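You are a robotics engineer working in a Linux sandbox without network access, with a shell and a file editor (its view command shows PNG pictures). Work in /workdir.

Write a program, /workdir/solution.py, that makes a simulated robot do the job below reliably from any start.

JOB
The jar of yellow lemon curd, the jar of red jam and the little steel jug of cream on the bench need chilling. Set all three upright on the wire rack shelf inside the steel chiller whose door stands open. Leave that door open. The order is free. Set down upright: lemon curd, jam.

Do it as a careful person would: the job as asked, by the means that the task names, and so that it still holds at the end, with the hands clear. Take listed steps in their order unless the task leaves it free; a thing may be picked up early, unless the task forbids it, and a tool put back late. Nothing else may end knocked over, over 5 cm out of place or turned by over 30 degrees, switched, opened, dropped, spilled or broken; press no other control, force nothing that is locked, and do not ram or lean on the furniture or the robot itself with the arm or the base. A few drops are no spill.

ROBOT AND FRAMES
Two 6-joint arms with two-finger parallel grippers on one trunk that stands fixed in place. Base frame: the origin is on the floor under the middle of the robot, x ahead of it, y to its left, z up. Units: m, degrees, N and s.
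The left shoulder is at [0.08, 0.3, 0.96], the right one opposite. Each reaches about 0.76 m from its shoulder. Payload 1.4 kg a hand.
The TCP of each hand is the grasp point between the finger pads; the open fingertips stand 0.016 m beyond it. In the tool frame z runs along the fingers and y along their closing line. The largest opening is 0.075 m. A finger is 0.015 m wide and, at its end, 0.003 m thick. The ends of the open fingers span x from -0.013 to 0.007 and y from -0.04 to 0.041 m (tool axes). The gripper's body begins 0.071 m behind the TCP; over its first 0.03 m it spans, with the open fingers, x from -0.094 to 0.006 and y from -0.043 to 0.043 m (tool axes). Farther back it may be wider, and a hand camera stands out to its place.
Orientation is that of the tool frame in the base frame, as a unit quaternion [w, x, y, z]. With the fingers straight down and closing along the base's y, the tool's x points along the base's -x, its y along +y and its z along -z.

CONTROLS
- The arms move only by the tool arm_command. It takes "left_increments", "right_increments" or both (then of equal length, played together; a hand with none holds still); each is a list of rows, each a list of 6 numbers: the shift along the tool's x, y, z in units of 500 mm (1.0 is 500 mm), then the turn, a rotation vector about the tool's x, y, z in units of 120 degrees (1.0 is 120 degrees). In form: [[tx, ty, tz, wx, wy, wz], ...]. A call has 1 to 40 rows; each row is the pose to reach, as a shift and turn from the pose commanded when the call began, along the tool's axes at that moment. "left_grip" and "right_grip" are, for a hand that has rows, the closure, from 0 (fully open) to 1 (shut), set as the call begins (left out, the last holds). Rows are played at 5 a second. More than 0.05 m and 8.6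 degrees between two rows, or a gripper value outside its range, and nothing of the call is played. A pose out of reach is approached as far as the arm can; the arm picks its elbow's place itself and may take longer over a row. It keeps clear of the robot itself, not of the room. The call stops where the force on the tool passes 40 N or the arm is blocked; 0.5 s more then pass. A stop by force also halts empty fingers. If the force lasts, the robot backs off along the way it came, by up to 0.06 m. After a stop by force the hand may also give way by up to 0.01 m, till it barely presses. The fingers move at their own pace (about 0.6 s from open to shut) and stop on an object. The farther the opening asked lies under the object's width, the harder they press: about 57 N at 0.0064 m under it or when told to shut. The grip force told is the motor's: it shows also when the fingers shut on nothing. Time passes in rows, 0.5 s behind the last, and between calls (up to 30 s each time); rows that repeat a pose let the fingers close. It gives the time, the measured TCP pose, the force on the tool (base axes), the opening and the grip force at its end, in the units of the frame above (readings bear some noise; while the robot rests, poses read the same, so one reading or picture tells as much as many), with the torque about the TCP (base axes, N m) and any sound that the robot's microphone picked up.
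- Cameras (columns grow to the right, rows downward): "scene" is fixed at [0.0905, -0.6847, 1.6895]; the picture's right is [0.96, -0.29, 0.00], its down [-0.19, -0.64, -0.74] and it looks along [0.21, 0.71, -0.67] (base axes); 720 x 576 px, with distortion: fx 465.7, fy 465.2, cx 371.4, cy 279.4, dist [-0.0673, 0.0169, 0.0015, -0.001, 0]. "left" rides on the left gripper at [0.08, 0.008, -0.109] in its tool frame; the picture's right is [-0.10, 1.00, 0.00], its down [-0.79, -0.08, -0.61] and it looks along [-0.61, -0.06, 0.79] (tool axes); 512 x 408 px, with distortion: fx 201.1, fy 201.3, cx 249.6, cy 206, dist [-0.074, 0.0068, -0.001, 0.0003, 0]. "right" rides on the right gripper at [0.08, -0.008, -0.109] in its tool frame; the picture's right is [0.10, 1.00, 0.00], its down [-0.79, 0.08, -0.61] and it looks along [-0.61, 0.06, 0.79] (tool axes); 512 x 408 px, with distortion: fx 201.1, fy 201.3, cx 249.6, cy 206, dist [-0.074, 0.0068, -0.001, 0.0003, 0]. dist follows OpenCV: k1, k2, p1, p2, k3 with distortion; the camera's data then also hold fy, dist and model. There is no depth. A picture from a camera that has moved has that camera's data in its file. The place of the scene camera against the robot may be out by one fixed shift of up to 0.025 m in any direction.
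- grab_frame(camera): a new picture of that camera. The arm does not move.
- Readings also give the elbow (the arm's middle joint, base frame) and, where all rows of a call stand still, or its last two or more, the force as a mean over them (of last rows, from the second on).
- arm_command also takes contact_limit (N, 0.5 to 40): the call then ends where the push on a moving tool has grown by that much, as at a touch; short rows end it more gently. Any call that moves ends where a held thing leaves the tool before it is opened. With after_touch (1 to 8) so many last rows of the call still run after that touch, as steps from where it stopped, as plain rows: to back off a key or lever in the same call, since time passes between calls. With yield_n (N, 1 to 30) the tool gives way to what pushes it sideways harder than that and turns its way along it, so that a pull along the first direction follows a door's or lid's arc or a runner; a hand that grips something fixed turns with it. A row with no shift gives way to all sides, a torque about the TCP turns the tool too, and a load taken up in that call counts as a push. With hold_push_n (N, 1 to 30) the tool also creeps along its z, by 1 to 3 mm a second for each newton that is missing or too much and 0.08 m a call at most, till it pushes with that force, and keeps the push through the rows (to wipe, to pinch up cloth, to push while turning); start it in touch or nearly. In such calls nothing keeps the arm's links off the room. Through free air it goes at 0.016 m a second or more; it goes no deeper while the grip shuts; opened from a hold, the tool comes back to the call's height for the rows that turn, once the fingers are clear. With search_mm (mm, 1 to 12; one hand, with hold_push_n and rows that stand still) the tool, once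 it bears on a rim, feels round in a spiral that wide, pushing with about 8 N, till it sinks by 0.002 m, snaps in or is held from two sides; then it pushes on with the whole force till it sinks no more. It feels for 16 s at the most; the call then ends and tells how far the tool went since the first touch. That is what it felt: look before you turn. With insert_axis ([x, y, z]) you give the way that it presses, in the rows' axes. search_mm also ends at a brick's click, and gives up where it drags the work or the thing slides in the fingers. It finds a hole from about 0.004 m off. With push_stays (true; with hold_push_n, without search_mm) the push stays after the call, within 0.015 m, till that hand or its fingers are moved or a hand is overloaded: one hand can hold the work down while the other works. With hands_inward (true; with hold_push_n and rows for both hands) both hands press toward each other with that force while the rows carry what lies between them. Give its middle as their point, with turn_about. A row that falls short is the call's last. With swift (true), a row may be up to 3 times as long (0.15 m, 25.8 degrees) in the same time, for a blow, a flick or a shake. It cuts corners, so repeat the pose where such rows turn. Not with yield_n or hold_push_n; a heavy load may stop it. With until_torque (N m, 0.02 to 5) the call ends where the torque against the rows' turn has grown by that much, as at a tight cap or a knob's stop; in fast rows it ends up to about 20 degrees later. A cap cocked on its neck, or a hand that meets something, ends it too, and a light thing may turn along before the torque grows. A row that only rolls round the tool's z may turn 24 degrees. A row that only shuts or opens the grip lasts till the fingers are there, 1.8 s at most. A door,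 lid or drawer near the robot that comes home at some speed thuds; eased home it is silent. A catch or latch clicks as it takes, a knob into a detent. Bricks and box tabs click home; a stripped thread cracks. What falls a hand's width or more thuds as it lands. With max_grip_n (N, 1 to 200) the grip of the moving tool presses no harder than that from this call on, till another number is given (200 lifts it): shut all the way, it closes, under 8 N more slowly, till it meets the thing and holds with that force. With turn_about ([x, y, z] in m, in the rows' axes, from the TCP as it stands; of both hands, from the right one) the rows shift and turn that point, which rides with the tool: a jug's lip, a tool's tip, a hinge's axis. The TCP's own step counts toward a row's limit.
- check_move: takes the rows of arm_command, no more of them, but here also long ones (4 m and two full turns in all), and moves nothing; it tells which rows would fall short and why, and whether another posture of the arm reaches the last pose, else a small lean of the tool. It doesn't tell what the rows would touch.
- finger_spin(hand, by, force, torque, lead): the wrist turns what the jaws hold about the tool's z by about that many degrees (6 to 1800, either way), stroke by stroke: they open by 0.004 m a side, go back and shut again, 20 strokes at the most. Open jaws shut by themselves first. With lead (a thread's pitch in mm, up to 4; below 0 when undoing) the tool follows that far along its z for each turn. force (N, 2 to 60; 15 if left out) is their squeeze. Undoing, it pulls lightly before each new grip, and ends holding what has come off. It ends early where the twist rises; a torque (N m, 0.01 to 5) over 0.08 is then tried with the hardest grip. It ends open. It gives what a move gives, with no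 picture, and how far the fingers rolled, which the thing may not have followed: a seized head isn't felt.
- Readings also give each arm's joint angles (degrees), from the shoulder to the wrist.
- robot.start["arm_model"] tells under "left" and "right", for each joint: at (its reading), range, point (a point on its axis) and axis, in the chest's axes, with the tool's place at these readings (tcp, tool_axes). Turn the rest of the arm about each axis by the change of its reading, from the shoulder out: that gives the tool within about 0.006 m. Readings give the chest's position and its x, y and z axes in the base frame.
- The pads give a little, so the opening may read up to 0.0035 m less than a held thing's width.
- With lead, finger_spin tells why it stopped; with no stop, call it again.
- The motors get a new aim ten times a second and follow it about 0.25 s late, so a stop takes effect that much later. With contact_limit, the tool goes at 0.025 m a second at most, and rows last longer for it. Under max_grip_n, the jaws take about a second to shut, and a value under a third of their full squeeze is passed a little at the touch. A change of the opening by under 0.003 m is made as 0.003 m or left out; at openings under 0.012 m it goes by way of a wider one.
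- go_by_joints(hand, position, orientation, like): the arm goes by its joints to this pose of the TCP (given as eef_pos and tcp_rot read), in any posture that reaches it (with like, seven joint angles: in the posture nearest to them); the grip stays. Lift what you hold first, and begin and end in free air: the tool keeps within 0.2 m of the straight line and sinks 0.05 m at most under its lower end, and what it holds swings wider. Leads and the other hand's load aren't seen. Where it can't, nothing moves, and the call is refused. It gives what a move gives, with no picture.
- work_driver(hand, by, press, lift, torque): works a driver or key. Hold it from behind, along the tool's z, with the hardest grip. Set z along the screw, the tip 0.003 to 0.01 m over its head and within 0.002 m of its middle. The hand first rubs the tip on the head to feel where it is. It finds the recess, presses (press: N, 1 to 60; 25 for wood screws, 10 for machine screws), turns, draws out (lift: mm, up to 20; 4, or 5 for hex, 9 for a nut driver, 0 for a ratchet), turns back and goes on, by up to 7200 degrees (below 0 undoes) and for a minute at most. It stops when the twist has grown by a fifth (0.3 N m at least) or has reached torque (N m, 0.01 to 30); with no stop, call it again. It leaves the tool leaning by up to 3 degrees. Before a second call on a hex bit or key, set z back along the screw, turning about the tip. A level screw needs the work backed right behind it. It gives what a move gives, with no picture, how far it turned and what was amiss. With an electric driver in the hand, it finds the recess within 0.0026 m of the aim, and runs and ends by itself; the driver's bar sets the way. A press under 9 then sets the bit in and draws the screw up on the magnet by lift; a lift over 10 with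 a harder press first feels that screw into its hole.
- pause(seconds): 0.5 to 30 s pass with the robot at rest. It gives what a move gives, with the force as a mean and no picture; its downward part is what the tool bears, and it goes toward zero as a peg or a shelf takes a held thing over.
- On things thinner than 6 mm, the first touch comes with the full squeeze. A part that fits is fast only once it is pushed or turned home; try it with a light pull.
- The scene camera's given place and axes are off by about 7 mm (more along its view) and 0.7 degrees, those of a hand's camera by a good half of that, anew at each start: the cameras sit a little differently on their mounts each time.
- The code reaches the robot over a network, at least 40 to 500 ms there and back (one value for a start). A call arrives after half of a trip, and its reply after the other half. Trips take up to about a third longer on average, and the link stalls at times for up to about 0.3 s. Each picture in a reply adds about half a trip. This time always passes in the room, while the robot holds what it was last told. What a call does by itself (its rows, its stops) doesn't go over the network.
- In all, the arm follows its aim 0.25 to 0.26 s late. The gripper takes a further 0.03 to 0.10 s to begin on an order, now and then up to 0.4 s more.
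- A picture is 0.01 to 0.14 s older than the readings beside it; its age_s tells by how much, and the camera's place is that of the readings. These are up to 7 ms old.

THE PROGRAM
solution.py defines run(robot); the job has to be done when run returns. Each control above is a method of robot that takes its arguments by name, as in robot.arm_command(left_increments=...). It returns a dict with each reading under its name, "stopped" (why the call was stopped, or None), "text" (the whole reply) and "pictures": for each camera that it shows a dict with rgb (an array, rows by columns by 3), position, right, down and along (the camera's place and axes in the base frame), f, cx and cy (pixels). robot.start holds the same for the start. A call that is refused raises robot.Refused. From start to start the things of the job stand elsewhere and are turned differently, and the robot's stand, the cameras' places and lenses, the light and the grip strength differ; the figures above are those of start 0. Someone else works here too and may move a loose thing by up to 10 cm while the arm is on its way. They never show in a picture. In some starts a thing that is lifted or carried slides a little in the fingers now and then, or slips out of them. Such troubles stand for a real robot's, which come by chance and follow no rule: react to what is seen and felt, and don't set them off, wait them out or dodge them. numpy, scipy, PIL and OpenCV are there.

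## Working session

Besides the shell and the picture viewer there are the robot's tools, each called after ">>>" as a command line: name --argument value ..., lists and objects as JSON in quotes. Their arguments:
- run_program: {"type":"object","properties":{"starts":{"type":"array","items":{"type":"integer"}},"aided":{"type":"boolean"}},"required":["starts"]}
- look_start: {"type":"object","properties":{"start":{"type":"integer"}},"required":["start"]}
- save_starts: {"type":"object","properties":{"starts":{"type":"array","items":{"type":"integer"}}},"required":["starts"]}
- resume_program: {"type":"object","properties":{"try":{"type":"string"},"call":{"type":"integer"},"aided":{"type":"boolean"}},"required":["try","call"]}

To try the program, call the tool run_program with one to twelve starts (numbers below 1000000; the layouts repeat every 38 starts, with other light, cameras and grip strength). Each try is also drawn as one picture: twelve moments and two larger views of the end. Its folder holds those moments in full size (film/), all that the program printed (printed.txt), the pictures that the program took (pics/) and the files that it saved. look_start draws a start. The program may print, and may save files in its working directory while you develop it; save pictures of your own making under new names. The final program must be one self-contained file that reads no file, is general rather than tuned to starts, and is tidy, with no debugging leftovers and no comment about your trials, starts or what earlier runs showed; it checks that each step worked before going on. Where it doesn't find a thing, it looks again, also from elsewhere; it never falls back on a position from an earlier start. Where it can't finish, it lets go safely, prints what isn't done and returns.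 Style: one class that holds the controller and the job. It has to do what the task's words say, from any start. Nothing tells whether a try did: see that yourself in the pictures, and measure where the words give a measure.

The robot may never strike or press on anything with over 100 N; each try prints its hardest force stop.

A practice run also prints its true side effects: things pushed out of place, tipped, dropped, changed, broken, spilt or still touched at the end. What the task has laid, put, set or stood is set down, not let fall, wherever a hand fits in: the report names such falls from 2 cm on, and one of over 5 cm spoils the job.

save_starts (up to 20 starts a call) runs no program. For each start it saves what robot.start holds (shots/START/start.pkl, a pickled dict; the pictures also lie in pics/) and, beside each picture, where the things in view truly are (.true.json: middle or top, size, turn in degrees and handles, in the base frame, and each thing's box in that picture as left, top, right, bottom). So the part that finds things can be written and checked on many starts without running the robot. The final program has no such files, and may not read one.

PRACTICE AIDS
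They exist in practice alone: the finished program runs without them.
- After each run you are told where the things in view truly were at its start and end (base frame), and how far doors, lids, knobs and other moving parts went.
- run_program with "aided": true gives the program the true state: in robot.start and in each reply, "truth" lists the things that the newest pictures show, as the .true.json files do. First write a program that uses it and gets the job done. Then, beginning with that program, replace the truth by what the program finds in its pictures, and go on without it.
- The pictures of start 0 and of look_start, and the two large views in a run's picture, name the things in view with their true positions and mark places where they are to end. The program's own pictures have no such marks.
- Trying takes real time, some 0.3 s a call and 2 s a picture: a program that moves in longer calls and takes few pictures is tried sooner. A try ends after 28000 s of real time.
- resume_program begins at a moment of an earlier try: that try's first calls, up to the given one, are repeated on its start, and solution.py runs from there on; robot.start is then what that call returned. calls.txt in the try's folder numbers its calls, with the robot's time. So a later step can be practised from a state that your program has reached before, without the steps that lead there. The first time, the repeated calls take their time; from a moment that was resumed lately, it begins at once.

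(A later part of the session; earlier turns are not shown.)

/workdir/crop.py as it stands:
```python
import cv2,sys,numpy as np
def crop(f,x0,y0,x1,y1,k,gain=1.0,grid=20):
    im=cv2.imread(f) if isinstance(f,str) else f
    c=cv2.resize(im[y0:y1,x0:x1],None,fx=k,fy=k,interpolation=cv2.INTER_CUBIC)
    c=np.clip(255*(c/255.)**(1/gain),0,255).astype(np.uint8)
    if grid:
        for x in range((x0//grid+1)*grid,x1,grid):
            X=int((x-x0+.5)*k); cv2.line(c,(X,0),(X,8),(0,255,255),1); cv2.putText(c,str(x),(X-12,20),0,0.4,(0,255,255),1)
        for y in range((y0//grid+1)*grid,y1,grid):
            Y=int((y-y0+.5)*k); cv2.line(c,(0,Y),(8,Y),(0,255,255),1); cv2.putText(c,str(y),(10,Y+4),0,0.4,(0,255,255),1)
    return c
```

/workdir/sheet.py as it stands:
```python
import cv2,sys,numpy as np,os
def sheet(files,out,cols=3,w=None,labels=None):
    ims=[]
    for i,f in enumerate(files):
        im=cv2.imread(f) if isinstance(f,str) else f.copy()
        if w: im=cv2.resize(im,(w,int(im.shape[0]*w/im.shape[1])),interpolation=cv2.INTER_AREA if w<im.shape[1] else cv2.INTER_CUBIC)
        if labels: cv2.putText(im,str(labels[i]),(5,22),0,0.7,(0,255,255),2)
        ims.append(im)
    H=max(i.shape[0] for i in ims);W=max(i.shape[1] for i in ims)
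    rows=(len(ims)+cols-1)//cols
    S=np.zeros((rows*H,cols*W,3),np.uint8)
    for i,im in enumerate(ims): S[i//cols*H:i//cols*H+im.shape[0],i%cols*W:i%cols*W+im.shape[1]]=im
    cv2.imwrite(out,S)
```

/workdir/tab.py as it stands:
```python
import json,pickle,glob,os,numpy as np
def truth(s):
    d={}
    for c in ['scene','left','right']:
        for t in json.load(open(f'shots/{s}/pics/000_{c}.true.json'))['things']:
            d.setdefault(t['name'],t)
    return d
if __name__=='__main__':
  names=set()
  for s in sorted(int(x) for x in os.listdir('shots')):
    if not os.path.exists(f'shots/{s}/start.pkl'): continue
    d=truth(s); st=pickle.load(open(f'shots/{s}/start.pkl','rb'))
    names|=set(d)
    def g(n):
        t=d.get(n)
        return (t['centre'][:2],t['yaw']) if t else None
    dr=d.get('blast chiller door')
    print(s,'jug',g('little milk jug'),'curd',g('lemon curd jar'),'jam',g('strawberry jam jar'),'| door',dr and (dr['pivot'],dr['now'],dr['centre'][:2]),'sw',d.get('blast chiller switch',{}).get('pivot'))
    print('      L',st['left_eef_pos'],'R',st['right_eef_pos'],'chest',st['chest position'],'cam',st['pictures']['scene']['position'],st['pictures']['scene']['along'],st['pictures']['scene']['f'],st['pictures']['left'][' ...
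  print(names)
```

View /workdir/pics/a.png

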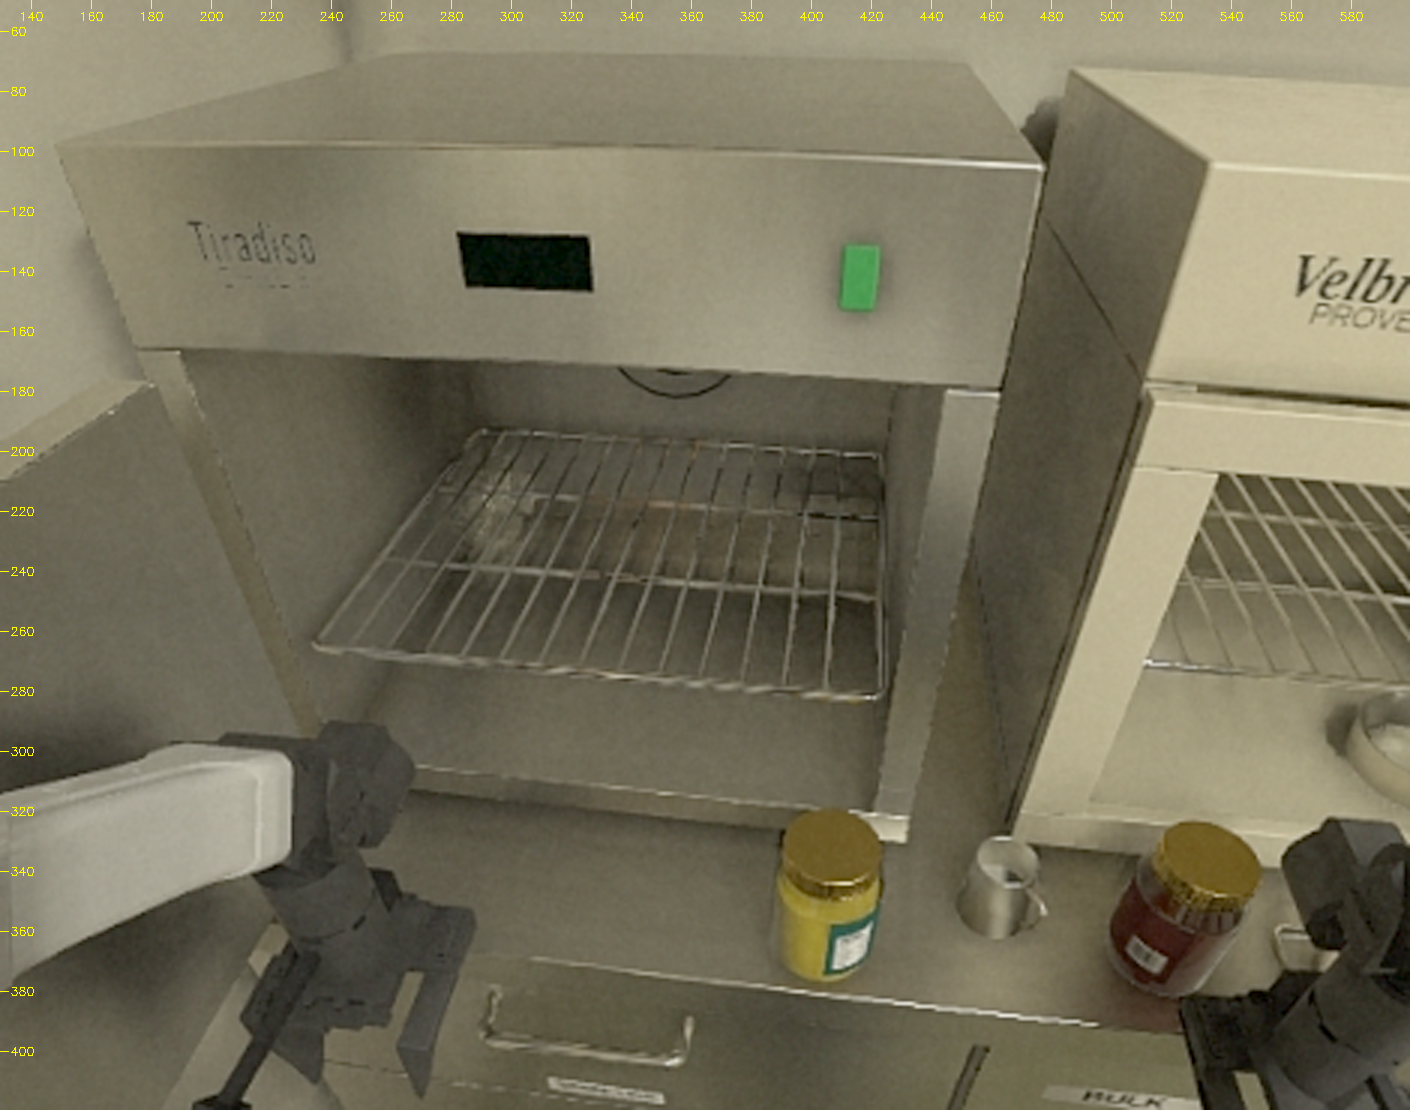

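View /workdir/pics/b.png

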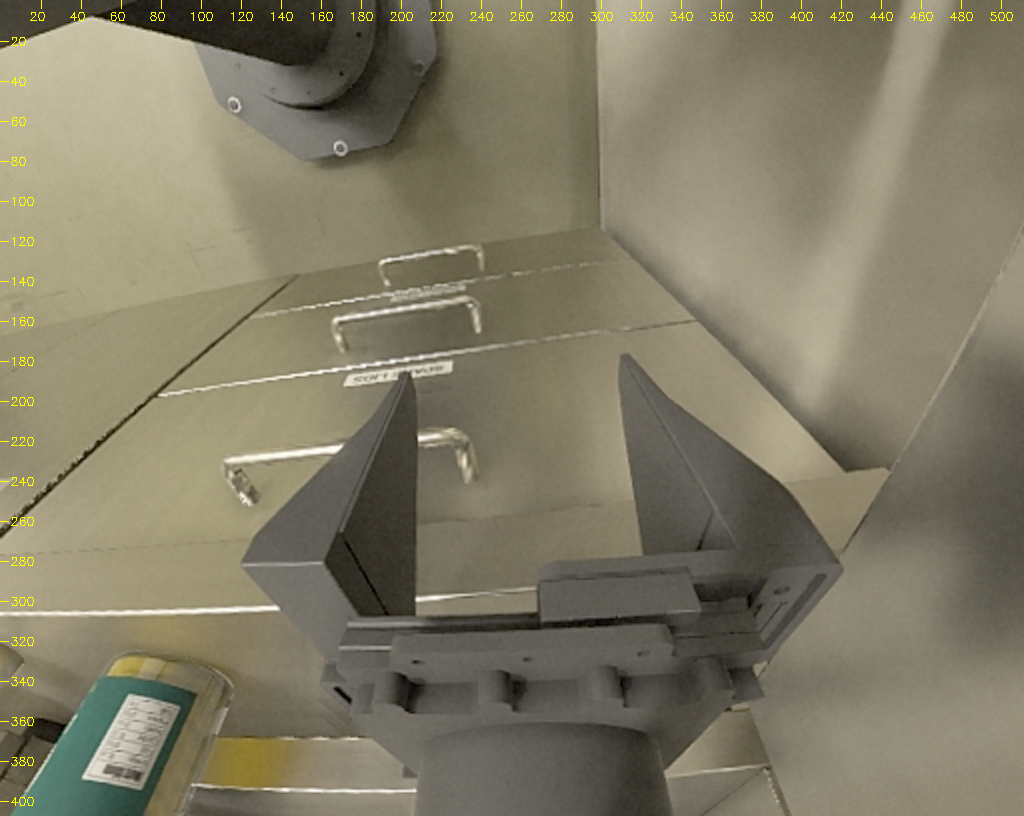

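```bash
cd /workdir; cat > lib.py <<'E'
import json,pickle,os,numpy as np,cv2
from scipy.spatial.transform import Rotation as Rot
from scipy.optimize import least_squares
from tab import truth
np.set_printoptions(precision=4,suppress=True,linewidth=170)
STARTS=[s for s in range(38) if s!=34]
def start(s): return pickle.load(open(f'shots/{s}/start.pkl','rb'))
class Cam:
    def __init__(s,p):
        s.p=np.array(p['position'],float); R=np.array([p['right'],p['down'],p['along']],float).T
        u,_,v=np.linalg.svd(R); s.R=u@v
        s.K=np.array([[p['f'],0,p['cx']],[0,p.get('fy',p['f']),p['cy']],[0,0,1.]]); s.d=np.array(p.get('dist',[0]*5),float); s.rgb=p.get('rgb')
    def moved(s,x):
        import copy; c=copy.copy(s); c.p=s.p+x[:3]; c.R=Rot.from_rotvec(x[3:6]).as_matrix()@s.R; return c
    def proj(s,P):
        P=np.atleast_2d(np.asarray(P,float)); q=(P-s.p)@s.R; z=np.maximum(q[:,2],1e-3); x=q[:,0]/z; y=q[:,1]/z
        r2=np.minimum(x*x+y*y,6); k1,k2,p1,p2,k3=s.d; g=1+k1*r2+k2*r2*r2+k3*r2**3
        xd=x*g+2*p1*x*y+p2*(r2+2*x*x); yd=y*g+p1*(r2+2*y*y)+2*p2*x*y
        return np.stack([s.K[0,0]*xd+s.K[0,2],s.K[1,1]*yd+s.K[1,2]],1)
    def ray(s,uv):
        uv=np.atleast_2d(np.asarray(uv,float))
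        n=cv2.undistortPointsIter(uv[:,None,:],s.K,s.d,None,None,(3,40,1e-9))[:,0]
        d=np.c_[n,np.ones(len(n))]@s.R.T; return d/np.linalg.norm(d,axis=1,keepdims=True)
    def hit(s,uv,ax,val):
        d=s.ray(uv); return s.p+d*((val-s.p[ax])/d[:,ax])[:,None]
def room(s):
    """(yaw, origin): origin below the middle of the chiller's front face"""
    d=truth(s)
    if 'blast chiller door' in d:
        t=d['blast chiller door']; pv=np.array(t['pivot']); v=pv[:2]-np.array(t['centre'][:2]); yaw=np.radians(round(np.degrees(np.arctan2(v[1],v[0])-np.arctan2(.017,.247))/5)*5)
        R=Rot.from_euler('z',yaw).as_matrix(); o=pv+R@[0.037,-0.246,0]
    else:
        t=d['blast chiller shelf']; yaw=np.radians(t['yaw']-90); R=Rot.from_euler('z',yaw).as_matrix(); o=np.array(t['top'])+R@[-0.17,0,0]
    o[2]=0; return yaw,o
def roomcam(s,c='scene'):
    cam=Cam(start(s)['pictures'][c]); yaw,o=room(s); R=Rot.from_euler('z',yaw).as_matrix()
    cam.p=R.T@(cam.p-o); cam.R=R.T@cam.R; return cam
E
python3 -c "
from lib import *
c=roomcam(22)
f=lambda X,Y:[130+X/3-.33,50+Y/3-.33]
print('switch',c.proj([-0.005,-0.17,1.346]),f(860,278))
for n,p in dict(tl=(57,145),tr=(1043,163),hl=(137,348),hr=(1003,388),ol=(180,352),or_=(947,391),sb=(908,842),st=(908,816),si=(876,813),d1=(457,231),d2=(589,236),d3=(593,292),d4=(465,287)).items(): print(n,c.hit(f(*p),0,0.0))
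for n,p in dict(fl=(315,647),fr=(884,698),bl=(480,430),br=(880,455),c1=(385,560),c2=(880,598),c3=(880,518)).items(): print(n,c.hit(f(*p),2,1.058))
for n,p in dict(pt=(1211,161),pd=(1153,392),pb=(1012,838)).items(): print(n,c.hit(f(*p),0,0.03),c.hit(f(*p),0,0.01))
print(c.hit([f(800,982),f(1060,1020),f(908,842)],2,0.9))
for s in STARTS:
    d=truth(s); yaw,o=room(s); R=Rot.from_euler('z',yaw).as_matrix()
    g=lambda n:(R.T@(np.array(d[n]['centre'])-o))[:2].round(3) if n in d else None
    print(s,'robot',(R.T@-o)[:2].round(3),round(-np.degrees(yaw)),'curd',g('lemon curd jar'),'jug',g('little milk jug'),round(d['little milk jug']['yaw']-np.degrees(yaw)),'jam',g('strawberry jam jar'),'tray',g('small dough roll tray'))
"
```

```text
switch [[408.8304 155.9423]] [416.3366666666667, 142.33666666666667]
tl [[0.     0.2378 1.4221]]
tr [[ 0.     -0.2574  1.4197]]
hl [[0.     0.2389 1.315 ]]
hr [[ 0.     -0.2589  1.3135]]
ol [[0.     0.211  1.3132]]
or_ [[ 0.     -0.2303  1.3099]]
sb [[ 0.     -0.2573  0.9463]]
st [[ 0.     -0.2533  0.9765]]
si [[ 0.     -0.2289  0.9764]]
d1 [[0.     0.0259 1.3813]]
d2 [[ 0.     -0.0434  1.3802]]
d3 [[ 0.     -0.0429  1.3527]]
d4 [[0.     0.0267 1.3534]]
fl [[0.0426 0.2261 1.058 ]]
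fr [[ 0.0407 -0.2254  1.058 ]]
bl [[0.451  0.2334 1.058 ]]
br [[ 0.4462 -0.2221  1.058 ]]
c1 [[0.1729 0.2243 1.058 ]]
c2 [[ 0.171  -0.2222  1.058 ]]
c3 [[ 0.3079 -0.2221  1.058 ]]
pt [[ 0.03   -0.3405  1.4198]] [[ 0.01   -0.3338  1.4228]]
pd [[ 0.03   -0.3455  1.3056]] [[ 0.01   -0.3386  1.3131]]
pb [[ 0.03   -0.3451  0.9289]] [[ 0.01   -0.3383  0.9516]]
[[-0.1059 -0.1825  0.9   ]
 [-0.1134 -0.3714  0.9   ]
 [ 0.0395 -0.2643  0.9   ]]
0 robot [-0.43 -0.19] 0 curd [-0.084 -0.008] jug [-0.055 -0.112] -4 jam [-0.038 -0.255] tray [-0.08  -0.461]
1 robot [-0.58 -0.34] 0 curd [-0.07 -0.17] jug [-0.072 -0.353] 41 jam [-0.036 -0.457] tray [-0.08  -0.633]
2 robot [-0.53 -0.19] 0 curd [-0.056 -0.13 ] jug [-0.081 -0.268] -12 jam [-0.063 -0.369] tray [-0.08  -0.535]
3 robot [-0.58 -0.34] 0 curd [-0.078 -0.157] jug [-0.097 -0.34 ] -17 jam [-0.037 -0.453] tray [-0.08  -0.615]
4 robot [-0.43 -0.19] 0 curd [-0.065  0.033] jug [-0.078 -0.094] -178 jam [-0.067 -0.242] tray [-0.08  -0.408]
5 robot [-0.43 -0.19] 0 curd [-0.062  0.026] jug [-0.079 -0.132] -89 jam [-0.066 -0.252] tray [-0.08  -0.423]
6 robot [-0.48 -0.24] 0 curd [-0.067 -0.168] jug [ 0.015 -0.294] 99 jam [-0.063 -0.467] tray [-0.08  -0.652]
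7 robot [-0.58 -0.34] 0 curd [-0.041 -0.122] jug [-0.062 -0.242] -113 jam [-0.053 -0.374] tray [-0.08 -0.54]
8 robot [-0.43 -0.19] 0 curd [-0.084 -0.044] jug [-0.084 -0.18 ] 103 jam [-0.08  -0.289] tray [-0.08  -0.455]
9 robot [-0.53 -0.24] 0 curd [-0.043  0.015] jug [-0.076 -0.093] -136 jam [-0.052 -0.208] tray [-0.08  -0.405]
10 robot [-0.53 -0.29] 0 curd [-0.051 -0.115] jug [-0.063 -0.255] -34 jam [-0.093 -0.488] tray [-0.08 -0.66]
11 robot [-0.58 -0.34] 0 curd [-0.038 -0.011] jug [-0.071 -0.248] -90 jam [-0.077 -0.351] tray [-0.08  -0.532]
12 robot [-0.58 -0.44] 0 curd [-0.042 -0.03 ] jug [-0.059 -0.15 ] 96 jam [-0.054 -0.317] tray [-0.08  -0.523]
13 robot [-0.43 -0.19] 0 curd [-0.07   0.021] jug [-0.067 -0.142] 37 jam [ 0.059 -0.291] tray [-0.08  -0.442]
14 robot [-0.58 -0.34] 0 curd [-0.059 -0.122] jug [-0.044 -0.365] -86 jam [-0.068 -0.47 ] tray [-0.08  -0.639]
15 robot [-0.53 -0.19] 0 curd [-0.047 -0.247] jug [-0.095 -0.38 ] 153 jam [-0.085 -0.535] tray [-0.08  -0.685]
16 robot [-0.58 -0.44] 0 curd [-0.065  0.043] jug [-0.072 -0.155] -78 jam [-0.066 -0.258] tray [-0.08  -0.429]
17 robot [-0.48 -0.44] 0 curd [-0.039 -0.246] jug [-0.038 -0.358] -17 jam [-0.031 -0.475] tray [-0.08  -0.671]
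18 robot [-0.53 -0.29] 0 curd [-0.056 -0.001] jug [-0.074 -0.124] -61 jam [-0.097 -0.233] tray [-0.08 -0.42]
19 robot [-0.58 -0.34] 0 curd [-0.079  0.027] jug [-0.089 -0.122] 99 jam [-0.085 -0.266] tray [-0.08  -0.451]
20 robot [-0.53 -0.19] 0 curd [-0.055 -0.153] jug [-0.064 -0.336] 169 jam [-0.033 -0.457] tray [-0.08  -0.639]
21 robot [-0.58 -0.44] -45 curd [-0.079  0.027] jug [-0.079 -0.217] 16 jam [-0.033 -0.334] tray [-0.078 -0.505]
22 robot [-0.53 -0.19] 0 curd [-0.087 -0.188] jug [-0.048 -0.324] -144 jam [-0.065 -0.438] tray [-0.08  -0.628]
23 robot [-0.58 -0.34] 0 curd [-0.086 -0.188] jug [-0.055 -0.424] -140 jam [-0.091 -0.535] tray [-0.08  -0.703]
24 robot [-0.53 -0.24] 0 curd [-0.041 -0.216] jug [-0.088 -0.342] 125 jam [-0.084 -0.469] tray [-0.08  -0.636]
25 robot [-0.53 -0.29] 0 curd [-0.095 -0.284] jug [-0.058 -0.431] 13 jam [-0.037 -0.538] tray [-0.08  -0.704]
26 robot [-0.53 -0.19] 0 curd [-0.041  0.037] jug [-0.048 -0.085] -136 jam [-0.092 -0.278] tray [-0.08 -0.44]
27 robot [-0.48 -0.24] 0 curd [-0.067 -0.243] jug [-0.026 -0.399] -86 jam [-0.064 -0.506] tray [-0.08  -0.689]
28 robot [-0.53 -0.29] 0 curd [-0.094 -0.253] jug [-0.046 -0.38 ] 177 jam [-0.055 -0.478] tray [-0.08  -0.682]
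29 robot [-0.53 -0.19] 0 curd [-0.06  -0.102] jug [-0.085 -0.303] 145 jam [-0.036 -0.471] tray [-0.08  -0.636]
30 robot [-0.48 -0.24] 0 curd [-0.045 -0.255] jug [-0.034 -0.429] 24 jam [-0.054 -0.541] tray [-0.08  -0.707]
31 robot [-0.58 -0.34] 0 curd [-0.039  0.008] jug [-0.058 -0.118] 19 jam [-0.05  -0.212] tray [-0.08  -0.392]
32 robot [-0.58 -0.44] 0 curd [-0.094  0.064] jug [-0.042 -0.123] -109 jam [-0.099 -0.262] tray [-0.08  -0.421]
33 robot [-0.58 -0.44] 0 curd [-0.067 -0.187] jug [ 0.022 -0.284] 11 jam [-0.065 -0.441] tray [-0.08  -0.648]
35 robot [-0.58 -0.19] 0 curd [-0.04  -0.231] jug [-0.088 -0.447] 83 jam [-0.03  -0.551] tray [-0.08  -0.729]
36 robot [-0.53 -0.19] 0 curd [-0.08   0.047] jug [-0.073 -0.141] -46 jam [-0.078 -0.249] tray [-0.08  -0.421]
37 robot [-0.53 -0.29] 0 curd [-0.052 -0.23 ] jug [-0.023 -0.339] 97 jam [-0.073 -0.463] tray [-0.08  -0.646]
```

```bash
cd /workdir; cat > fitroom.py <<'E'
from lib import *
from scipy.ndimage import map_coordinates, gaussian_filter
import sys
G=dict(x0=0.0,top=1.40,hb=1.29,w=0.25,wi=0.22,sb=0.92,st=0.95,dep=0.48,dy=0.035,dz0=1.33,dz1=1.36,dx=-0.002,
  rz=1.057,rx0=0.03,rx1=0.41,rw=0.21,px=0.03,py0=-0.33,py1=-0.85,ptop=1.40,pdx=0.008,pdz1=1.29,pdz0=0.92,pdy0=-0.335,pdy1=-0.845,pf=0.05,bx=-0.13,doorx0=-0.04,doorx1=-0.53,doory=0.215,doorz0=0.92,doorz1=1.29,pdep=0.53,pdisy0=-0.595,pdisy1=-0.665)
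def segs(g):
    class o: pass
    o.__dict__ if 0 else None
    g=type('g',(),g); S=[]
    def L(n,a,b,k='e'): S.append((n,np.array(a,float),np.array(b,float),k))
    x=g.x0
    L('top',[x,-g.w,g.top],[x,g.w,g.top]); L('hb',[x,-g.wi,g.hb],[x,g.wi,g.hb])
    for s in(-1,1):
        L('w',[x,s*g.w,g.sb],[x,s*g.w,g.top]); L('wi',[x,s*g.wi,g.st],[x,s*g.wi,g.hb]); L('topside',[x,s*g.w,g.top],[g.dep,s*g.w,g.top])
        L('dis',[g.dx,s*g.dy,g.dz0],[g.dx,s*g.dy,g.dz1]); L('rside',[g.rx0,s*g.rw,g.rz],[g.rx1,s*g.rw,g.rz],'r')
    L('back',[g.dep,-g.w,g.top],[g.dep,g.w,g.top])
    L('sb',[x,-g.w,g.sb],[x,g.w,g.sb]); L('st',[x,-g.wi,g.st],[x,g.wi,g.st])
    for z in(g.dz0,g.dz1): L('dis',[g.dx,-g.dy,z],[g.dx,g.dy,z]); L('pdis',[g.px+g.dx,g.pdisy0,z],[g.px+g.dx,g.pdisy1,z])
    for y in(g.pdisy0,g.pdisy1): L('pdis',[g.px+g.dx,y,g.dz0],[g.px+g.dx,y,g.dz1])
    L('rf',[g.rx0,-g.rw,g.rz],[g.rx0,g.rw,g.rz],'r'); L('rb',[g.rx1,-g.rw,g.rz],[g.rx1,g.rw,g.rz],'r')
    L('ptop',[g.px,g.py0,g.ptop],[g.px,g.py1,g.ptop]); L('pside',[g.px,g.py0,g.ptop],[g.pdep,g.py0,g.ptop]); L('pside',[g.px,g.py1,g.ptop],[g.pdep,g.py1,g.ptop])
    for y in(g.py0,g.py1): L('pv',[g.px,y,g.pdz1+.01],[g.px,y,g.ptop])
    for y in(g.pdy0,g.pdy1): L('pd',[g.pdx,y,g.pdz0],[g.pdx,y,g.pdz1])
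    for y in(g.pdy0-g.pf,g.pdy1+g.pf): L('pdi',[g.pdx,y,g.pdz0+g.pf],[g.pdx,y,g.pdz1-g.pf])
    for z in(g.pdz0,g.pdz1): L('pd',[g.pdx,g.pdy0,z],[g.pdx,g.pdy1,z])
    for z in(g.pdz0+g.pf,g.pdz1-g.pf): L('pdi',[g.pdx,g.pdy0-g.pf,z],[g.pdx,g.pdy1+g.pf,z])
    L('bench',[g.bx,0.25,0.9],[g.bx,-1.2,0.9])
    for z in(g.doorz0,g.doorz1): L('door',[g.doorx0,g.doory,z],[g.doorx1,g.doory,z])
    for x_ in(g.doorx0,g.doorx1): L('door',[x_,g.doory,g.doorz0],[x_,g.doory,g.doorz1])
    return S
def draw(cam,g,k=2,gain=1.4,rgb=None):
    im=cv2.resize((cam.rgb if rgb is None else rgb)[...,::-1],None,fx=k,fy=k,interpolation=cv2.INTER_CUBIC); im=(255*(im/255.)**(1/gain)).astype(np.uint8).copy()
    for n,a,b,_ in segs(g):
        P=np.linspace(a,b,max(3,int(np.linalg.norm(b-a)/0.012))); ok=((P-cam.p)@cam.R)[:,2]>0.03
        for u in (cam.proj(P)[ok]+.5)*k-.5:
            if abs(u).max()<5000: cv2.circle(im,tuple(np.round(u*16).astype(int)),16,(0,0,255),-1,cv2.LINE_AA,4)
    return im
def switch_px(rgb):
    h=cv2.cvtColor(rgb,cv2.COLOR_RGB2HSV); m=((h[...,0]>50)&(h[...,0]<72)&(h[...,1]>110)&(h[...,2]>55)).astype(np.uint8)
    n,l,st,c=cv2.connectedComponentsWithStats(m); return c[1:][st[1:,4]>12]
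def lid_px(rgb):
    pass
if __name__=='__main__':
  for s in STARTS:
    c=roomcam(s); u=c.proj([-0.005,-0.17,1.346])[0]; q=switch_px(c.rgb); q=q[np.argmin(np.linalg.norm(q-u,axis=1))]
    d=c.ray(q)[0]; v=np.array([-0.005,-0.17,1.346])-c.p; e=v-d*(v@d)
    print(s,(q-u).round(1),'miss',e.round(3),'dir',d.round(2))
E
python3 fitroom.py
```

```text
0 [-3.9 -4.1] miss [ 0.006 -0.005 -0.006] dir [ 0.39  0.83 -0.4 ]
1 [ 9.4 -9.8] miss [-0.021 -0.003 -0.015] dir [ 0.37  0.68 -0.64]
2 [  4.8 -18.5] miss [-0.006  0.003 -0.023] dir [ 0.97 -0.02 -0.26]
3 [-6.   4.1] miss [ 0.01  -0.     0.007] dir [ 0.31  0.85 -0.42]
4 [ 2.5 -2.6] miss [-0.003 -0.001 -0.002] dir [ 0.33  0.67 -0.67]
5 [-0.9 -3.2] miss [ 0.001 -0.002 -0.003] dir [ 0.17  0.78 -0.6 ]
6 [-6.7 -1.8] miss [ 0.01  -0.006 -0.002] dir [ 0.39  0.8  -0.46]
7 [7.2 2. ] miss [-0.008  0.005  0.002] dir [ 0.4   0.8  -0.44]
8 [-7.2 -3.7] miss [ 0.011 -0.008 -0.004] dir [ 0.3   0.72 -0.63]
9 [-4.6 -1.6] miss [ 0.005 -0.002 -0.001] dir [ 0.25  0.83 -0.49]
10 [-4.2 -4.3] miss [ 0.006 -0.003 -0.004] dir [-0.    0.83 -0.56]
11 [ -8.7 -10.4] miss [ 0.012 -0.012 -0.015] dir [ 0.23  0.83 -0.51]
12 [ -5.1 -10.3] miss [-0.008 -0.002 -0.011] dir [ 0.81 -0.32 -0.49]
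13 [ -1.6 -26.4] miss [-0.017  0.014 -0.018] dir [ 0.51 -0.39 -0.76]
14 [-5.  -7.6] miss [ 0.005 -0.007 -0.01 ] dir [ 0.38  0.82 -0.42]
15 [5.4 0.3] miss [-0.008  0.001 -0.   ] dir [ 0.17  0.8  -0.57]
16 [-0.6 -8.6] miss [-0.005  0.003 -0.008] dir [ 0.73 -0.33 -0.6 ]
17 [ 0.7 -6.4] miss [-0.002  0.    -0.007] dir [ 0.84  0.46 -0.28]
18 [-1.6  1.2] miss [ 0.002 -0.     0.001] dir [ 0.32  0.85 -0.41]
19 [8.5 3.5] miss [-0.009  0.004  0.002] dir [ 0.16  0.74 -0.66]
20 [ -3.3 -12. ] miss [-0.003 -0.004 -0.012] dir [ 0.97  0.04 -0.23]
21 [ 3.2 -3.7] miss [ 0.001  0.007 -0.006] dir [ 0.93 -0.3  -0.22]
22 [  7.2 -13.9] miss [-0.005  0.009 -0.019] dir [ 0.96 -0.01 -0.26]
23 [-4.7 -9.4] miss [ 0.006 -0.011 -0.01 ] dir [ 0.18  0.72 -0.67]
24 [ 5.7 -7.5] miss [-0.004  0.008 -0.008] dir [ 0.94  0.15 -0.29]
25 [ -0.5 -15.6] miss [-0.007 -0.007 -0.018] dir [ 0.6   0.63 -0.49]
26 [ 7.4 -9.4] miss [-0.011  0.002 -0.014] dir [ 0.56  0.76 -0.33]
27 [ 0.5 -3.3] miss [-0.002 -0.001 -0.005] dir [ 0.6   0.68 -0.41]
28 [ 2.6 -0.4] miss [-0.004  0.001 -0.001] dir [ 0.24  0.84 -0.49]
29 [-15.1 -11.2] miss [ 0.017 -0.019 -0.013] dir [ 0.36  0.72 -0.6 ]
30 [-3.8 -0.2] miss [ 0.004 -0.004 -0.   ] dir [ 0.55  0.62 -0.56]
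31 [ 1.9 -9.2] miss [-0.002 -0.007 -0.008] dir [ 0.1   0.74 -0.66]
32 [-4.5 -5.3] miss [-0.006 -0.006 -0.008] dir [ 0.83 -0.17 -0.54]
33 [ -2.2 -17.7] miss [-0.017  0.006 -0.022] dir [ 0.74 -0.25 -0.63]
35 [ -2.  -10.4] miss [-0.002 -0.008 -0.013] dir [ 0.46  0.72 -0.52]
36 [ 3.9 -7.2] miss [-0.007 -0.001 -0.011] dir [ 0.53  0.74 -0.41]
37 [  3.4 -20.7] miss [-0.008 -0.012 -0.025] dir [ 0.32  0.81 -0.5 ]
```

```bash
cd /workdir; cat > ba.py <<'E'
from fitroom import *
BOX=lambda g:[([0.002,-.248,.922],[.48,-.222,1.398]),([0.002,.222,.922],[.48,.248,1.398]),([0.002,-.248,1.292],[.48,.248,1.398]),([0.002,-.248,.922],[.48,.248,.948]),([.035,-.845,.92],[.5,-.335,1.395]),([-.525,.22,.925],[-.045,.24,1.285])]
def visible(cam,P,g):
    ok=((P-cam.p)@cam.R)[:,2]>0.03; d=cam.p-P; d[np.abs(d)<1e-9]=1e-9
    Q=P+d/np.linalg.norm(d,axis=1,keepdims=True)*0.012
    for lo,hi in BOX(g):
        a=(np.array(lo)-Q)/d; b=(np.array(hi)-Q)/d
        t0=np.minimum(a,b).max(1); t1=np.maximum(a,b).min(1); ok&=~((t0<t1)&(t1>0)&(t0<1))
    u=cam.proj(P); h,w=cam.rgb.shape[:2]
    return ok&(u[:,0]>8)&(u[:,1]>8)&(u[:,0]<w-9)&(u[:,1]<h-9)
def samples(g,N=None):
    S=segs(g); 
    if N is None: N=[max(3,int(np.linalg.norm(b-a)/0.02)) for _,a,b,_ in S]
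    P=[];T=[];K=[];I=[]
    for i,((n,a,b,k),m) in enumerate(zip(S,N)):
        t=(np.arange(m)+.5)/m; P.append(a+t[:,None]*(b-a)); T.append(np.tile((b-a)/np.linalg.norm(b-a),(m,1))); K+= [k]*m; I+=[i]*m
    return np.vstack(P),np.vstack(T),np.array(K),np.array(I),N
def match(cam,img,P,T,K,w):
    u=cam.proj(P); t=cam.proj(P+1e-3*T)-u; t/=np.linalg.norm(t,axis=1,keepdims=True)+1e-9; n=np.c_[-t[:,1],t[:,0]]
    o=np.arange(-w-3,w+3.01,.5); prof=0
    for a in(-3,-1.5,0,1.5,3):
        q=u[:,None]+o[None,:,None]*n[:,None]+a*t[:,None]; prof=prof+map_coordinates(img,[q[...,1],q[...,0]],order=1)/5
    e=np.abs(prof[:,8:-4]-prof[:,4:-8]); r=prof[:,6:-6]-np.maximum(prof[:,12:],prof[:,:-12])
    sc=np.where((K=='r')[:,None],r,e); oo=o[6:-6]
    j=np.argmax(sc*np.exp(-.5*(oo/w)**2),1); s=sc[np.arange(len(j)),j]
    return u+oo[j][:,None]*n,n,s>0.04
cams={};imgs={}
for s in STARTS:
    c=roomcam(s); u=c.proj([-0.005,-0.17,1.346])[0]; q=switch_px(c.rgb); q=q[np.argmin(np.linalg.norm(q-u,axis=1))]
    d=c.ray(q)[0]; v=np.array([-0.005,-0.17,1.346])-c.p; e=v-d*(v@d)
    cams[s]=(c,np.r_[e,0,0,0],q); imgs[s]=np.log(gaussian_filter(c.rgb.astype(float).mean(2),.6)+10)
g=dict(G); keys=[k for k in g if k not in('x0',)]
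for it,w in enumerate([9,7,6,5,4,3,3,2.5]):
    P,T,K,I,N=samples(g); obs={}
    for s,(c,x,q) in cams.items():
        for _ in range(2):
            cm=c.moved(x); v=visible(cm,P,g); m,n,ok=match(cm,imgs[s],P[v],T[v],K[v],w); idx=np.flatnonzero(v)[ok]; m=m[ok];n=n[ok]
            f=lambda x:np.r_[((c.moved(x).proj(P[idx])-m)*n).sum(1),x[:3]/.015,x[3:]/.008,4*(c.moved(x).proj([-0.005,-0.17,1.346])[0]-q)]
            x=least_squares(f,x,loss='cauchy',f_scale=w/4).x
        cams[s]=(c,x,q); obs[s]=(c.moved(x),idx,m,n)
    g0=np.array([g[k] for k in keys]); J=np.stack([(samples({**g,k:g[k]+1e-3},N)[0]-P)/1e-3 for k in keys],-1)
    def F(d):
        Q=P+J@d; return np.concatenate([((cm.proj(Q[idx])-m)*n).sum(1) for cm,idx,m,n in obs.values()]+[d/.01])
    d=least_squares(F,np.zeros(len(keys)),loss='cauchy',f_scale=w/4,max_nfev=15).x
    g.update(dict(zip(keys,g0+d))); r=F(d)
    print(it,np.median(abs(r)).round(2))
print({k:round(float(v),4) for k,v in g.items()})
print(np.array([x for c,x,q in cams.values()]).mean(0),np.array([x for c,x,q in cams.values()]).std(0))
pickle.dump((g,{s:x for s,(c,x,q) in cams.items()}),open('ba.pkl','wb'))
from sheet import sheet
sheet([draw(cams[s][0].moved(cams[s][1]),g) for s in(12,24,25,1)],'pics/a.png',2,1000)
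E
time python3 ba.py
```

```text
0 0.92
1 0.71
2 0.57
3 0.52
4 0.5
5 0.48
6 0.48
7 0.47
{'x0': 0.0, 'top': 1.3998, 'hb': 1.2919, 'w': 0.2516, 'wi': 0.2209, 'sb': 0.92, 'st': 0.9471, 'dep': 0.4396, 'dy': 0.0338, 'dz0': 1.3331, 'dz1': 1.3585, 'dx': -0.0023, 'rz': 1.0553, 'rx0': 0.0142, 'rx1': 0.3973, 'rw': 0.2149, 'px': 0.031, 'py0': -0.3323, 'py1': -0.8402, 'ptop': 1.4013, 'pdx': 0.009, 'pdz1': 1.2973, 'pdz0': 0.9192, 'pdy0': -0.3344, 'pdy1': -0.8384, 'pf': 0.0477, 'bx': -0.1326, 'doorx0': -0.0354, 'doorx1': -0.5328, 'doory': 0.2143, 'doorz0': 0.9202, 'doorz1': 1.2875, 'pdep': 0.5212, 'pdisy0': -0.5985, 'pdisy1': -0.6813}
[-0.0071 -0.0013 -0.0079 -0.0014 -0.0032 -0.0039] [0.0063 0.008  0.0075 0.0075 0.0081 0.0058]
real	0m33.630s
user	0m39.754s
sys	0m0.835s
```

View /workdir/pics/a.png

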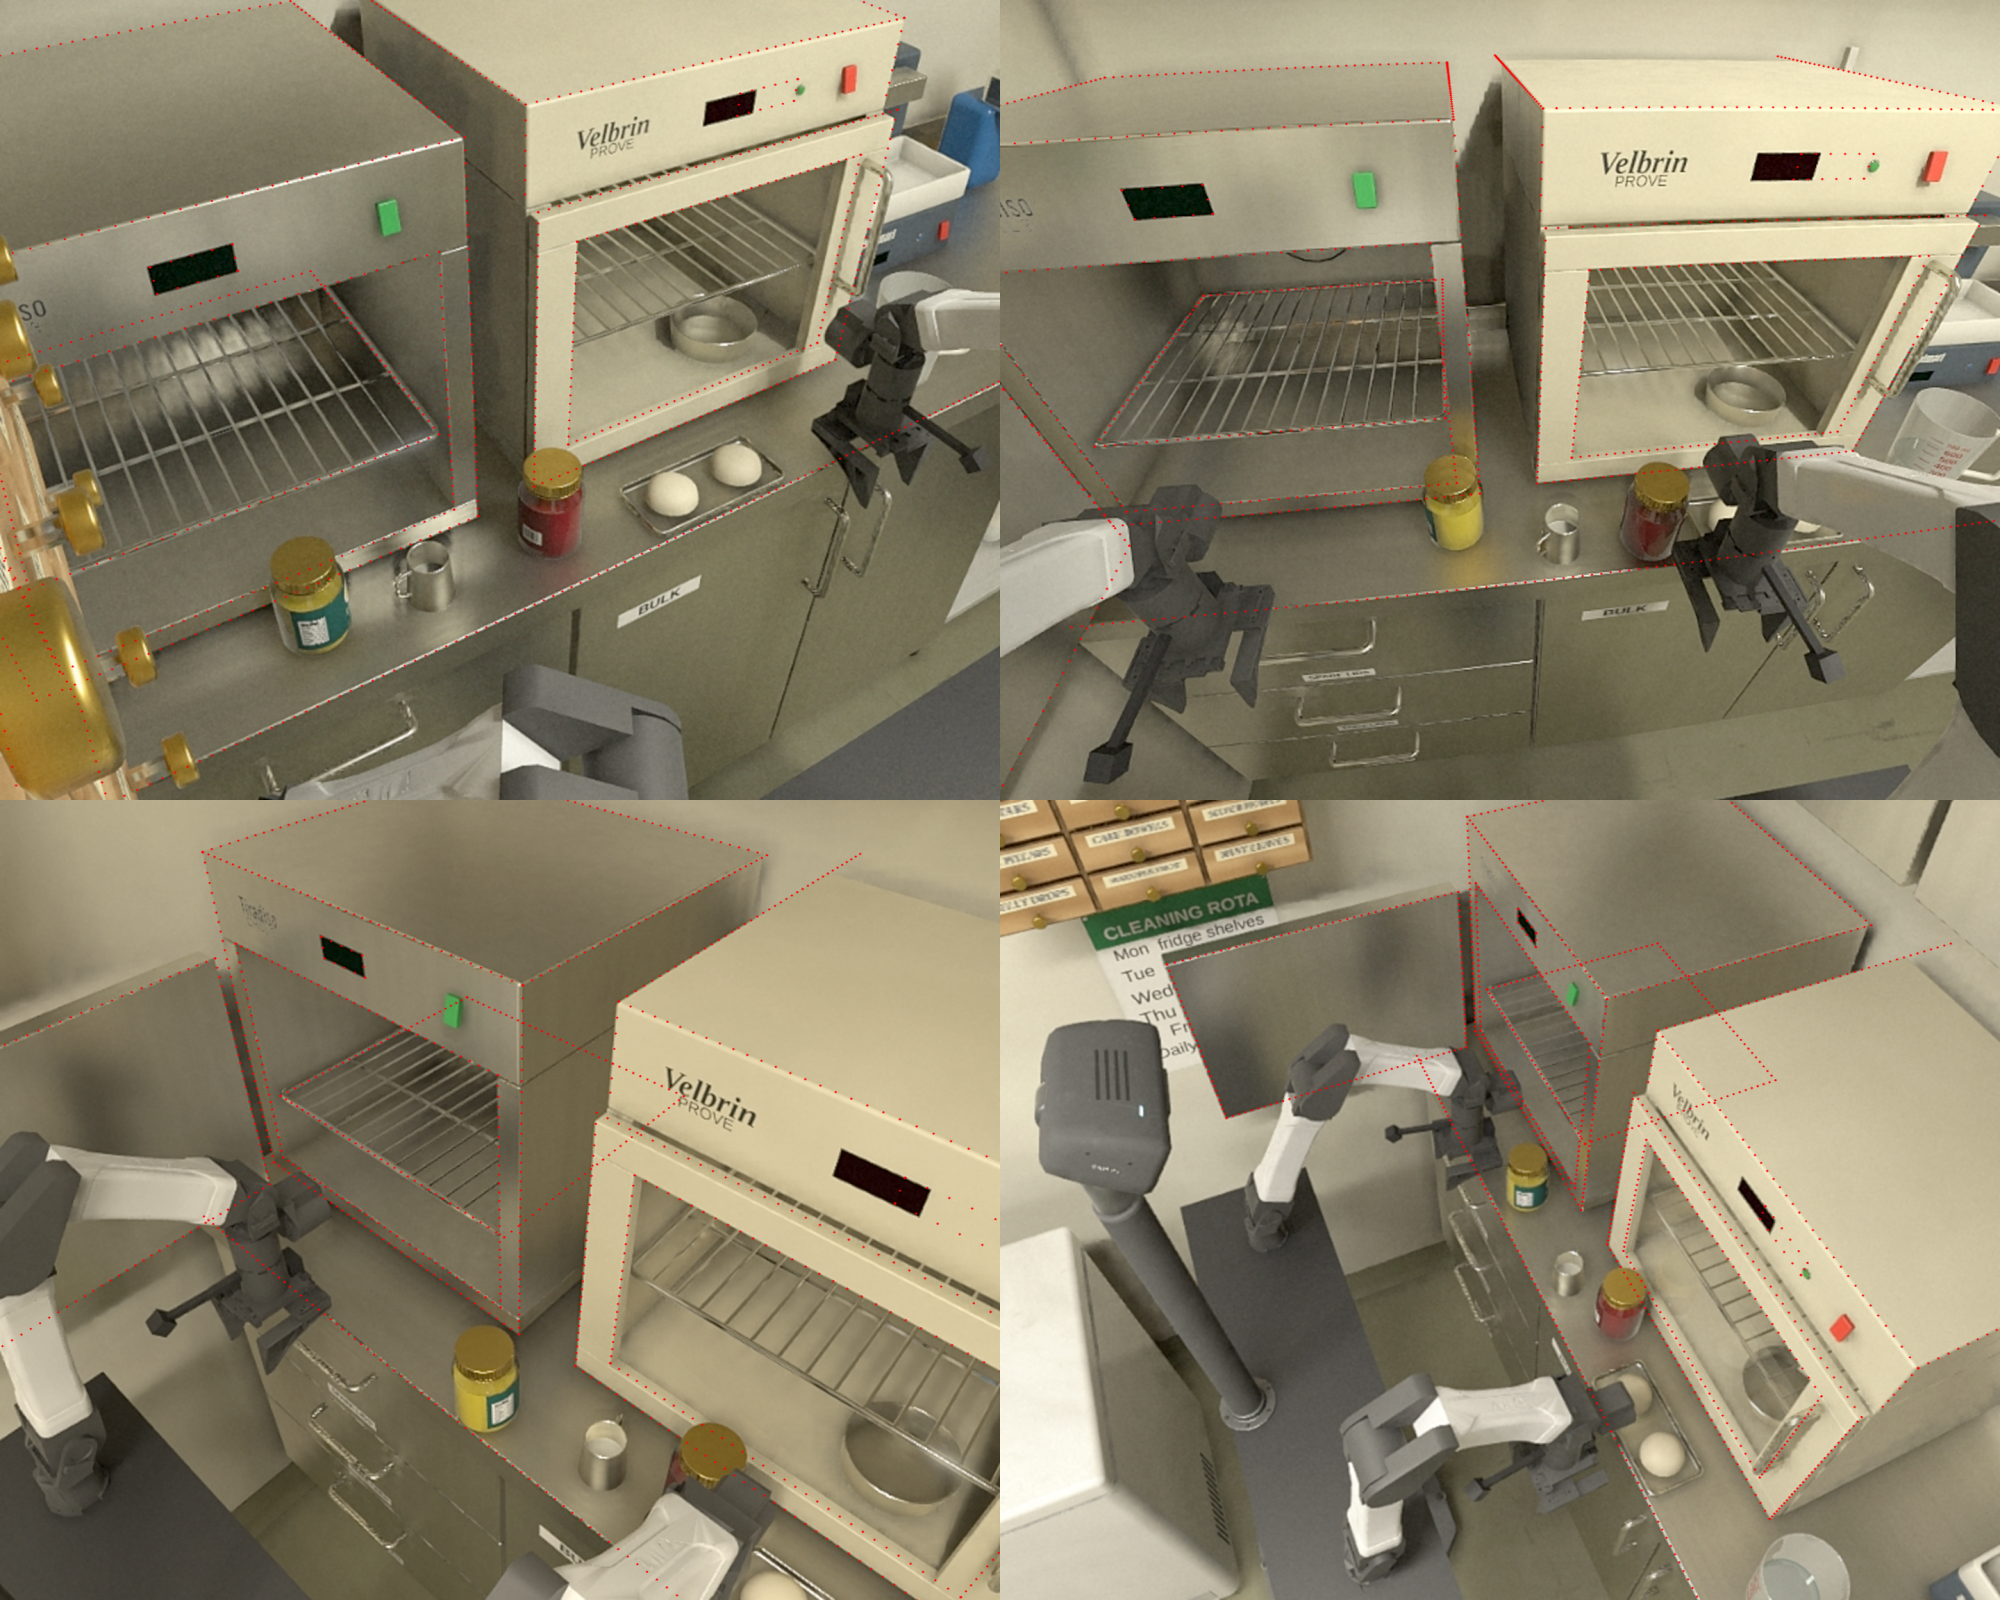

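```bash
cd /workdir; cat > kin.py <<'E'
from lib import *
SIDE={'left':1,'right':-1}
R0=np.array([[0,0,1],[0,1,0],[-1,0,0.]])
def rot(az,pitch): return Rot.from_euler('ZY',np.stack([az,pitch],-1),degrees=True).as_matrix()@R0
def quat(q): return Rot.from_quat(np.roll(q,-1)).as_matrix()
def ik(hand,p,R):
    p=np.atleast_2d(p); R=R.reshape(-1,3,3); Z=np.array([0,0,1.])
    W=p-0.1666*R[:,:,2]-0.0435*R[:,:,0]; B=np.array([0.06,0.3*SIDE[hand],0.96])
    a=np.arctan2(W[:,1]-B[1],W[:,0]-B[0]); e=np.stack([np.cos(a),np.sin(a),0*a],1); n=np.cross(Z,e)
    z=R[:,:,2]; s=np.arctan2((z*e).sum(1),z[:,2])%(2*np.pi); j5=np.arcsin(np.clip((z*n).sum(1),-1,1))
    l4=np.sin(s)[:,None]*e+np.cos(s)[:,None]*Z; ax5=np.cross(n,l4)
    j6=np.arctan2((np.cross(ax5,R[:,:,0])*z).sum(1),(ax5*R[:,:,0]).sum(1))
    S=B+0.02*e; J4=W-0.0739*l4; d=J4-S; r=(d*e).sum(1); h=d[:,2]; D=np.hypot(r,h)
    c=(D*D-.264**2-.2522**2)/(2*.264*.2522); b=np.arccos(np.clip(c,-1,1))
    j2=np.arctan2(r,h)-np.arctan2(.2522*np.sin(b),.264+.2522*np.cos(b)); j3=b+np.radians(13.76); j4=s-j2-j3
    E=S+.264*(np.sin(j2)[:,None]*e+np.cos(j2)[:,None]*Z)
    return np.degrees(np.stack([a,j2,j3,j4,j5,j6],1)),dict(S=S,E=E,J4=J4,W=W,ax5=ax5,n=n,D=D)
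if __name__=='__main__':
    for s in (0,1,12,21,6):
        st=start(s)
        for h in SIDE:
            j,_=ik(h,st[h+'_eef_pos'],quat(st[h+'_tcp_rot'])); print(s,h,j[0].round(1),st[h+'_joint angles'],st[h+'_tcp_rot'],_['E'],st[h+'_elbow'])
E
python3 kin.py; cat > ov.py <<'E'
from kin import *
from crop import crop
from sheet import sheet
g,X=pickle.load(open('ba.pkl','rb'))
def basecam(s):
    c=roomcam(s).moved(X[s]); yaw,o=room(s); R=Rot.from_euler('z',yaw).as_matrix(); c.p=R@c.p+o; c.R=R@c.R; return c
out=[]
for s,h,k in((4,'left',3),(9,'left',3),(24,'left',3),(19,'left',3)):
    st=start(s); c=basecam(s); p=np.array(st[h+'_eef_pos']); R=quat(st[h+'_tcp_rot']); j,F=ik(h,p,R)
    u=c.proj(p-0.13*R[:,2]-0.03*R[:,0])[0].astype(int); x0,y0=max(0,u[0]-170),max(0,u[1]-150)
    im=crop(c.rgb[...,::-1].copy(),x0,y0,x0+290,y0+270,k,2.0,0)
    def line(a,b,col):
        q=((c.proj([a,b])-[x0,y0]+.5)*k).astype(int); cv2.line(im,tuple(q[0]),tuple(q[1]),col,1,cv2.LINE_AA)
    ch=[F['S'][0],F['E'][0],F['J4'][0],F['W'][0],p-0.0435*R[:,0]]
    for a,b in zip(ch,ch[1:]): line(a,b,(0,0,255))
    line(F['W'][0],F['W'][0]-0.1*F['ax5'][0],(255,0,255))
    def box(lo,hi,col):
        import itertools
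        C=np.array(list(itertools.product(*zip(lo,hi))))
        for i in range(8):
            for b in(1,2,4):
                if not i&b: line(p+R@C[i],p+R@C[i|b],col)
    box([-.094,-.043,-.101],[.006,.043,-.071],(0,255,0)); box([-.013,-.04,0],[.007,.04,.016],(0,255,255)); box([.07,-.002,-.119],[.09,.018,-.099],(255,255,0))
    out.append(im)
sheet(out,'pics/a.png',2)
E
python3 ov.py
```

```text
0 left [-0.3  4.7 87.5 87.6  0.3  0.2] [0.2, 4.8, 0.0, 87.4, 87.6, 90.3, -0.3] [0.002, 0.004, 1.0, 0.003] [[0.1015 0.2998 1.2231]] [0.1019, 0.2999, 1.223]
0 right [-36.2   1.3  90.7  87.6  -0.7 -36. ] [-36.2, 1.3, 0.0, 90.8, 87.5, 90.7, -35.9] [-0.001, 0.002, 1.0, -0.007] [[ 0.0811 -0.3155  1.2239]] [0.0809, -0.3151, 1.224]
1 left [-0.2 26.6 93.1 59.8  0.5  0.2] [0.3, 26.7, 0.0, 93.1, 59.7, 90.5, -0.2] [0.004, 0.004, 1.0, 0.004] [[0.1983 0.2995 1.196 ]] [0.199, 0.2989, 1.1961]
1 right [  0.3   7.7 118.5  53.3   0.3  -0.2] [0.3, 7.9, 0.0, 118.3, 53.3, 89.7, -0.2] [0.004, -0.004, 1.0, 0.003] [[ 0.1156 -0.2997  1.2216]] [0.1161, -0.3, 1.2218]
12 left [ 59.    6.1 120.6  53.8   0.3  58.9] [-58.8, 6.0, 0.0, 120.6, 53.7, 90.3, -58.8] [-0.004, -0.001, 1.0, -0.002] [[0.0847 0.341  1.2225]] [0.0849, 0.3409, 1.2231]
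12 right [-0.2 26.8 93.4 60.5 -0.1 -0.2] [-0.2, 26.9, 0.0, 93.3, 60.5, 90.1, -0.2] [-0.006, 0.0, 1.0, -0.001] [[ 0.1991 -0.3006  1.1956]] [0.1991, -0.3007, 1.1949]
21 left [74.3 -2.2 94.6 86.6  0.4 74.4] [-74.3, -2.2, 0.0, 94.6, 86.6, 90.4, -74.3] [-0.001, 0.0, 1.0, 0.009] [[0.0627 0.3096 1.2238]] [0.0629, 0.31, 1.2239]
21 right [ 0.2 26.7 93.4 59.8 -0.6 -0.1] [0.2, 26.8, 0.0, 93.3, 59.7, 90.6, -0.2] [0.001, -0.003, 1.0, -0.005] [[ 0.1987 -0.2994  1.1958]] [0.1991, -0.299, 1.196]
6 left [  0.2   7.8 118.3  53.6  -0.3   0.3] [-0.2, 7.9, 0.0, 118.3, 53.6, 89.7, -0.3] [0.002, 0.001, 1.0, -0.003] [[0.1159 0.3002 1.2216]] [0.1159, 0.3, 1.221]
6 right [-15.5   7.1 119.2  53.3  -0.4 -16.1] [-15.5, 7.3, 0.0, 119.1, 53.4, 90.5, -16.0] [0.002, -0.005, 1.0, -0.004] [[ 0.1109 -0.3141  1.222 ]] [0.112, -0.3138, 1.222]
```

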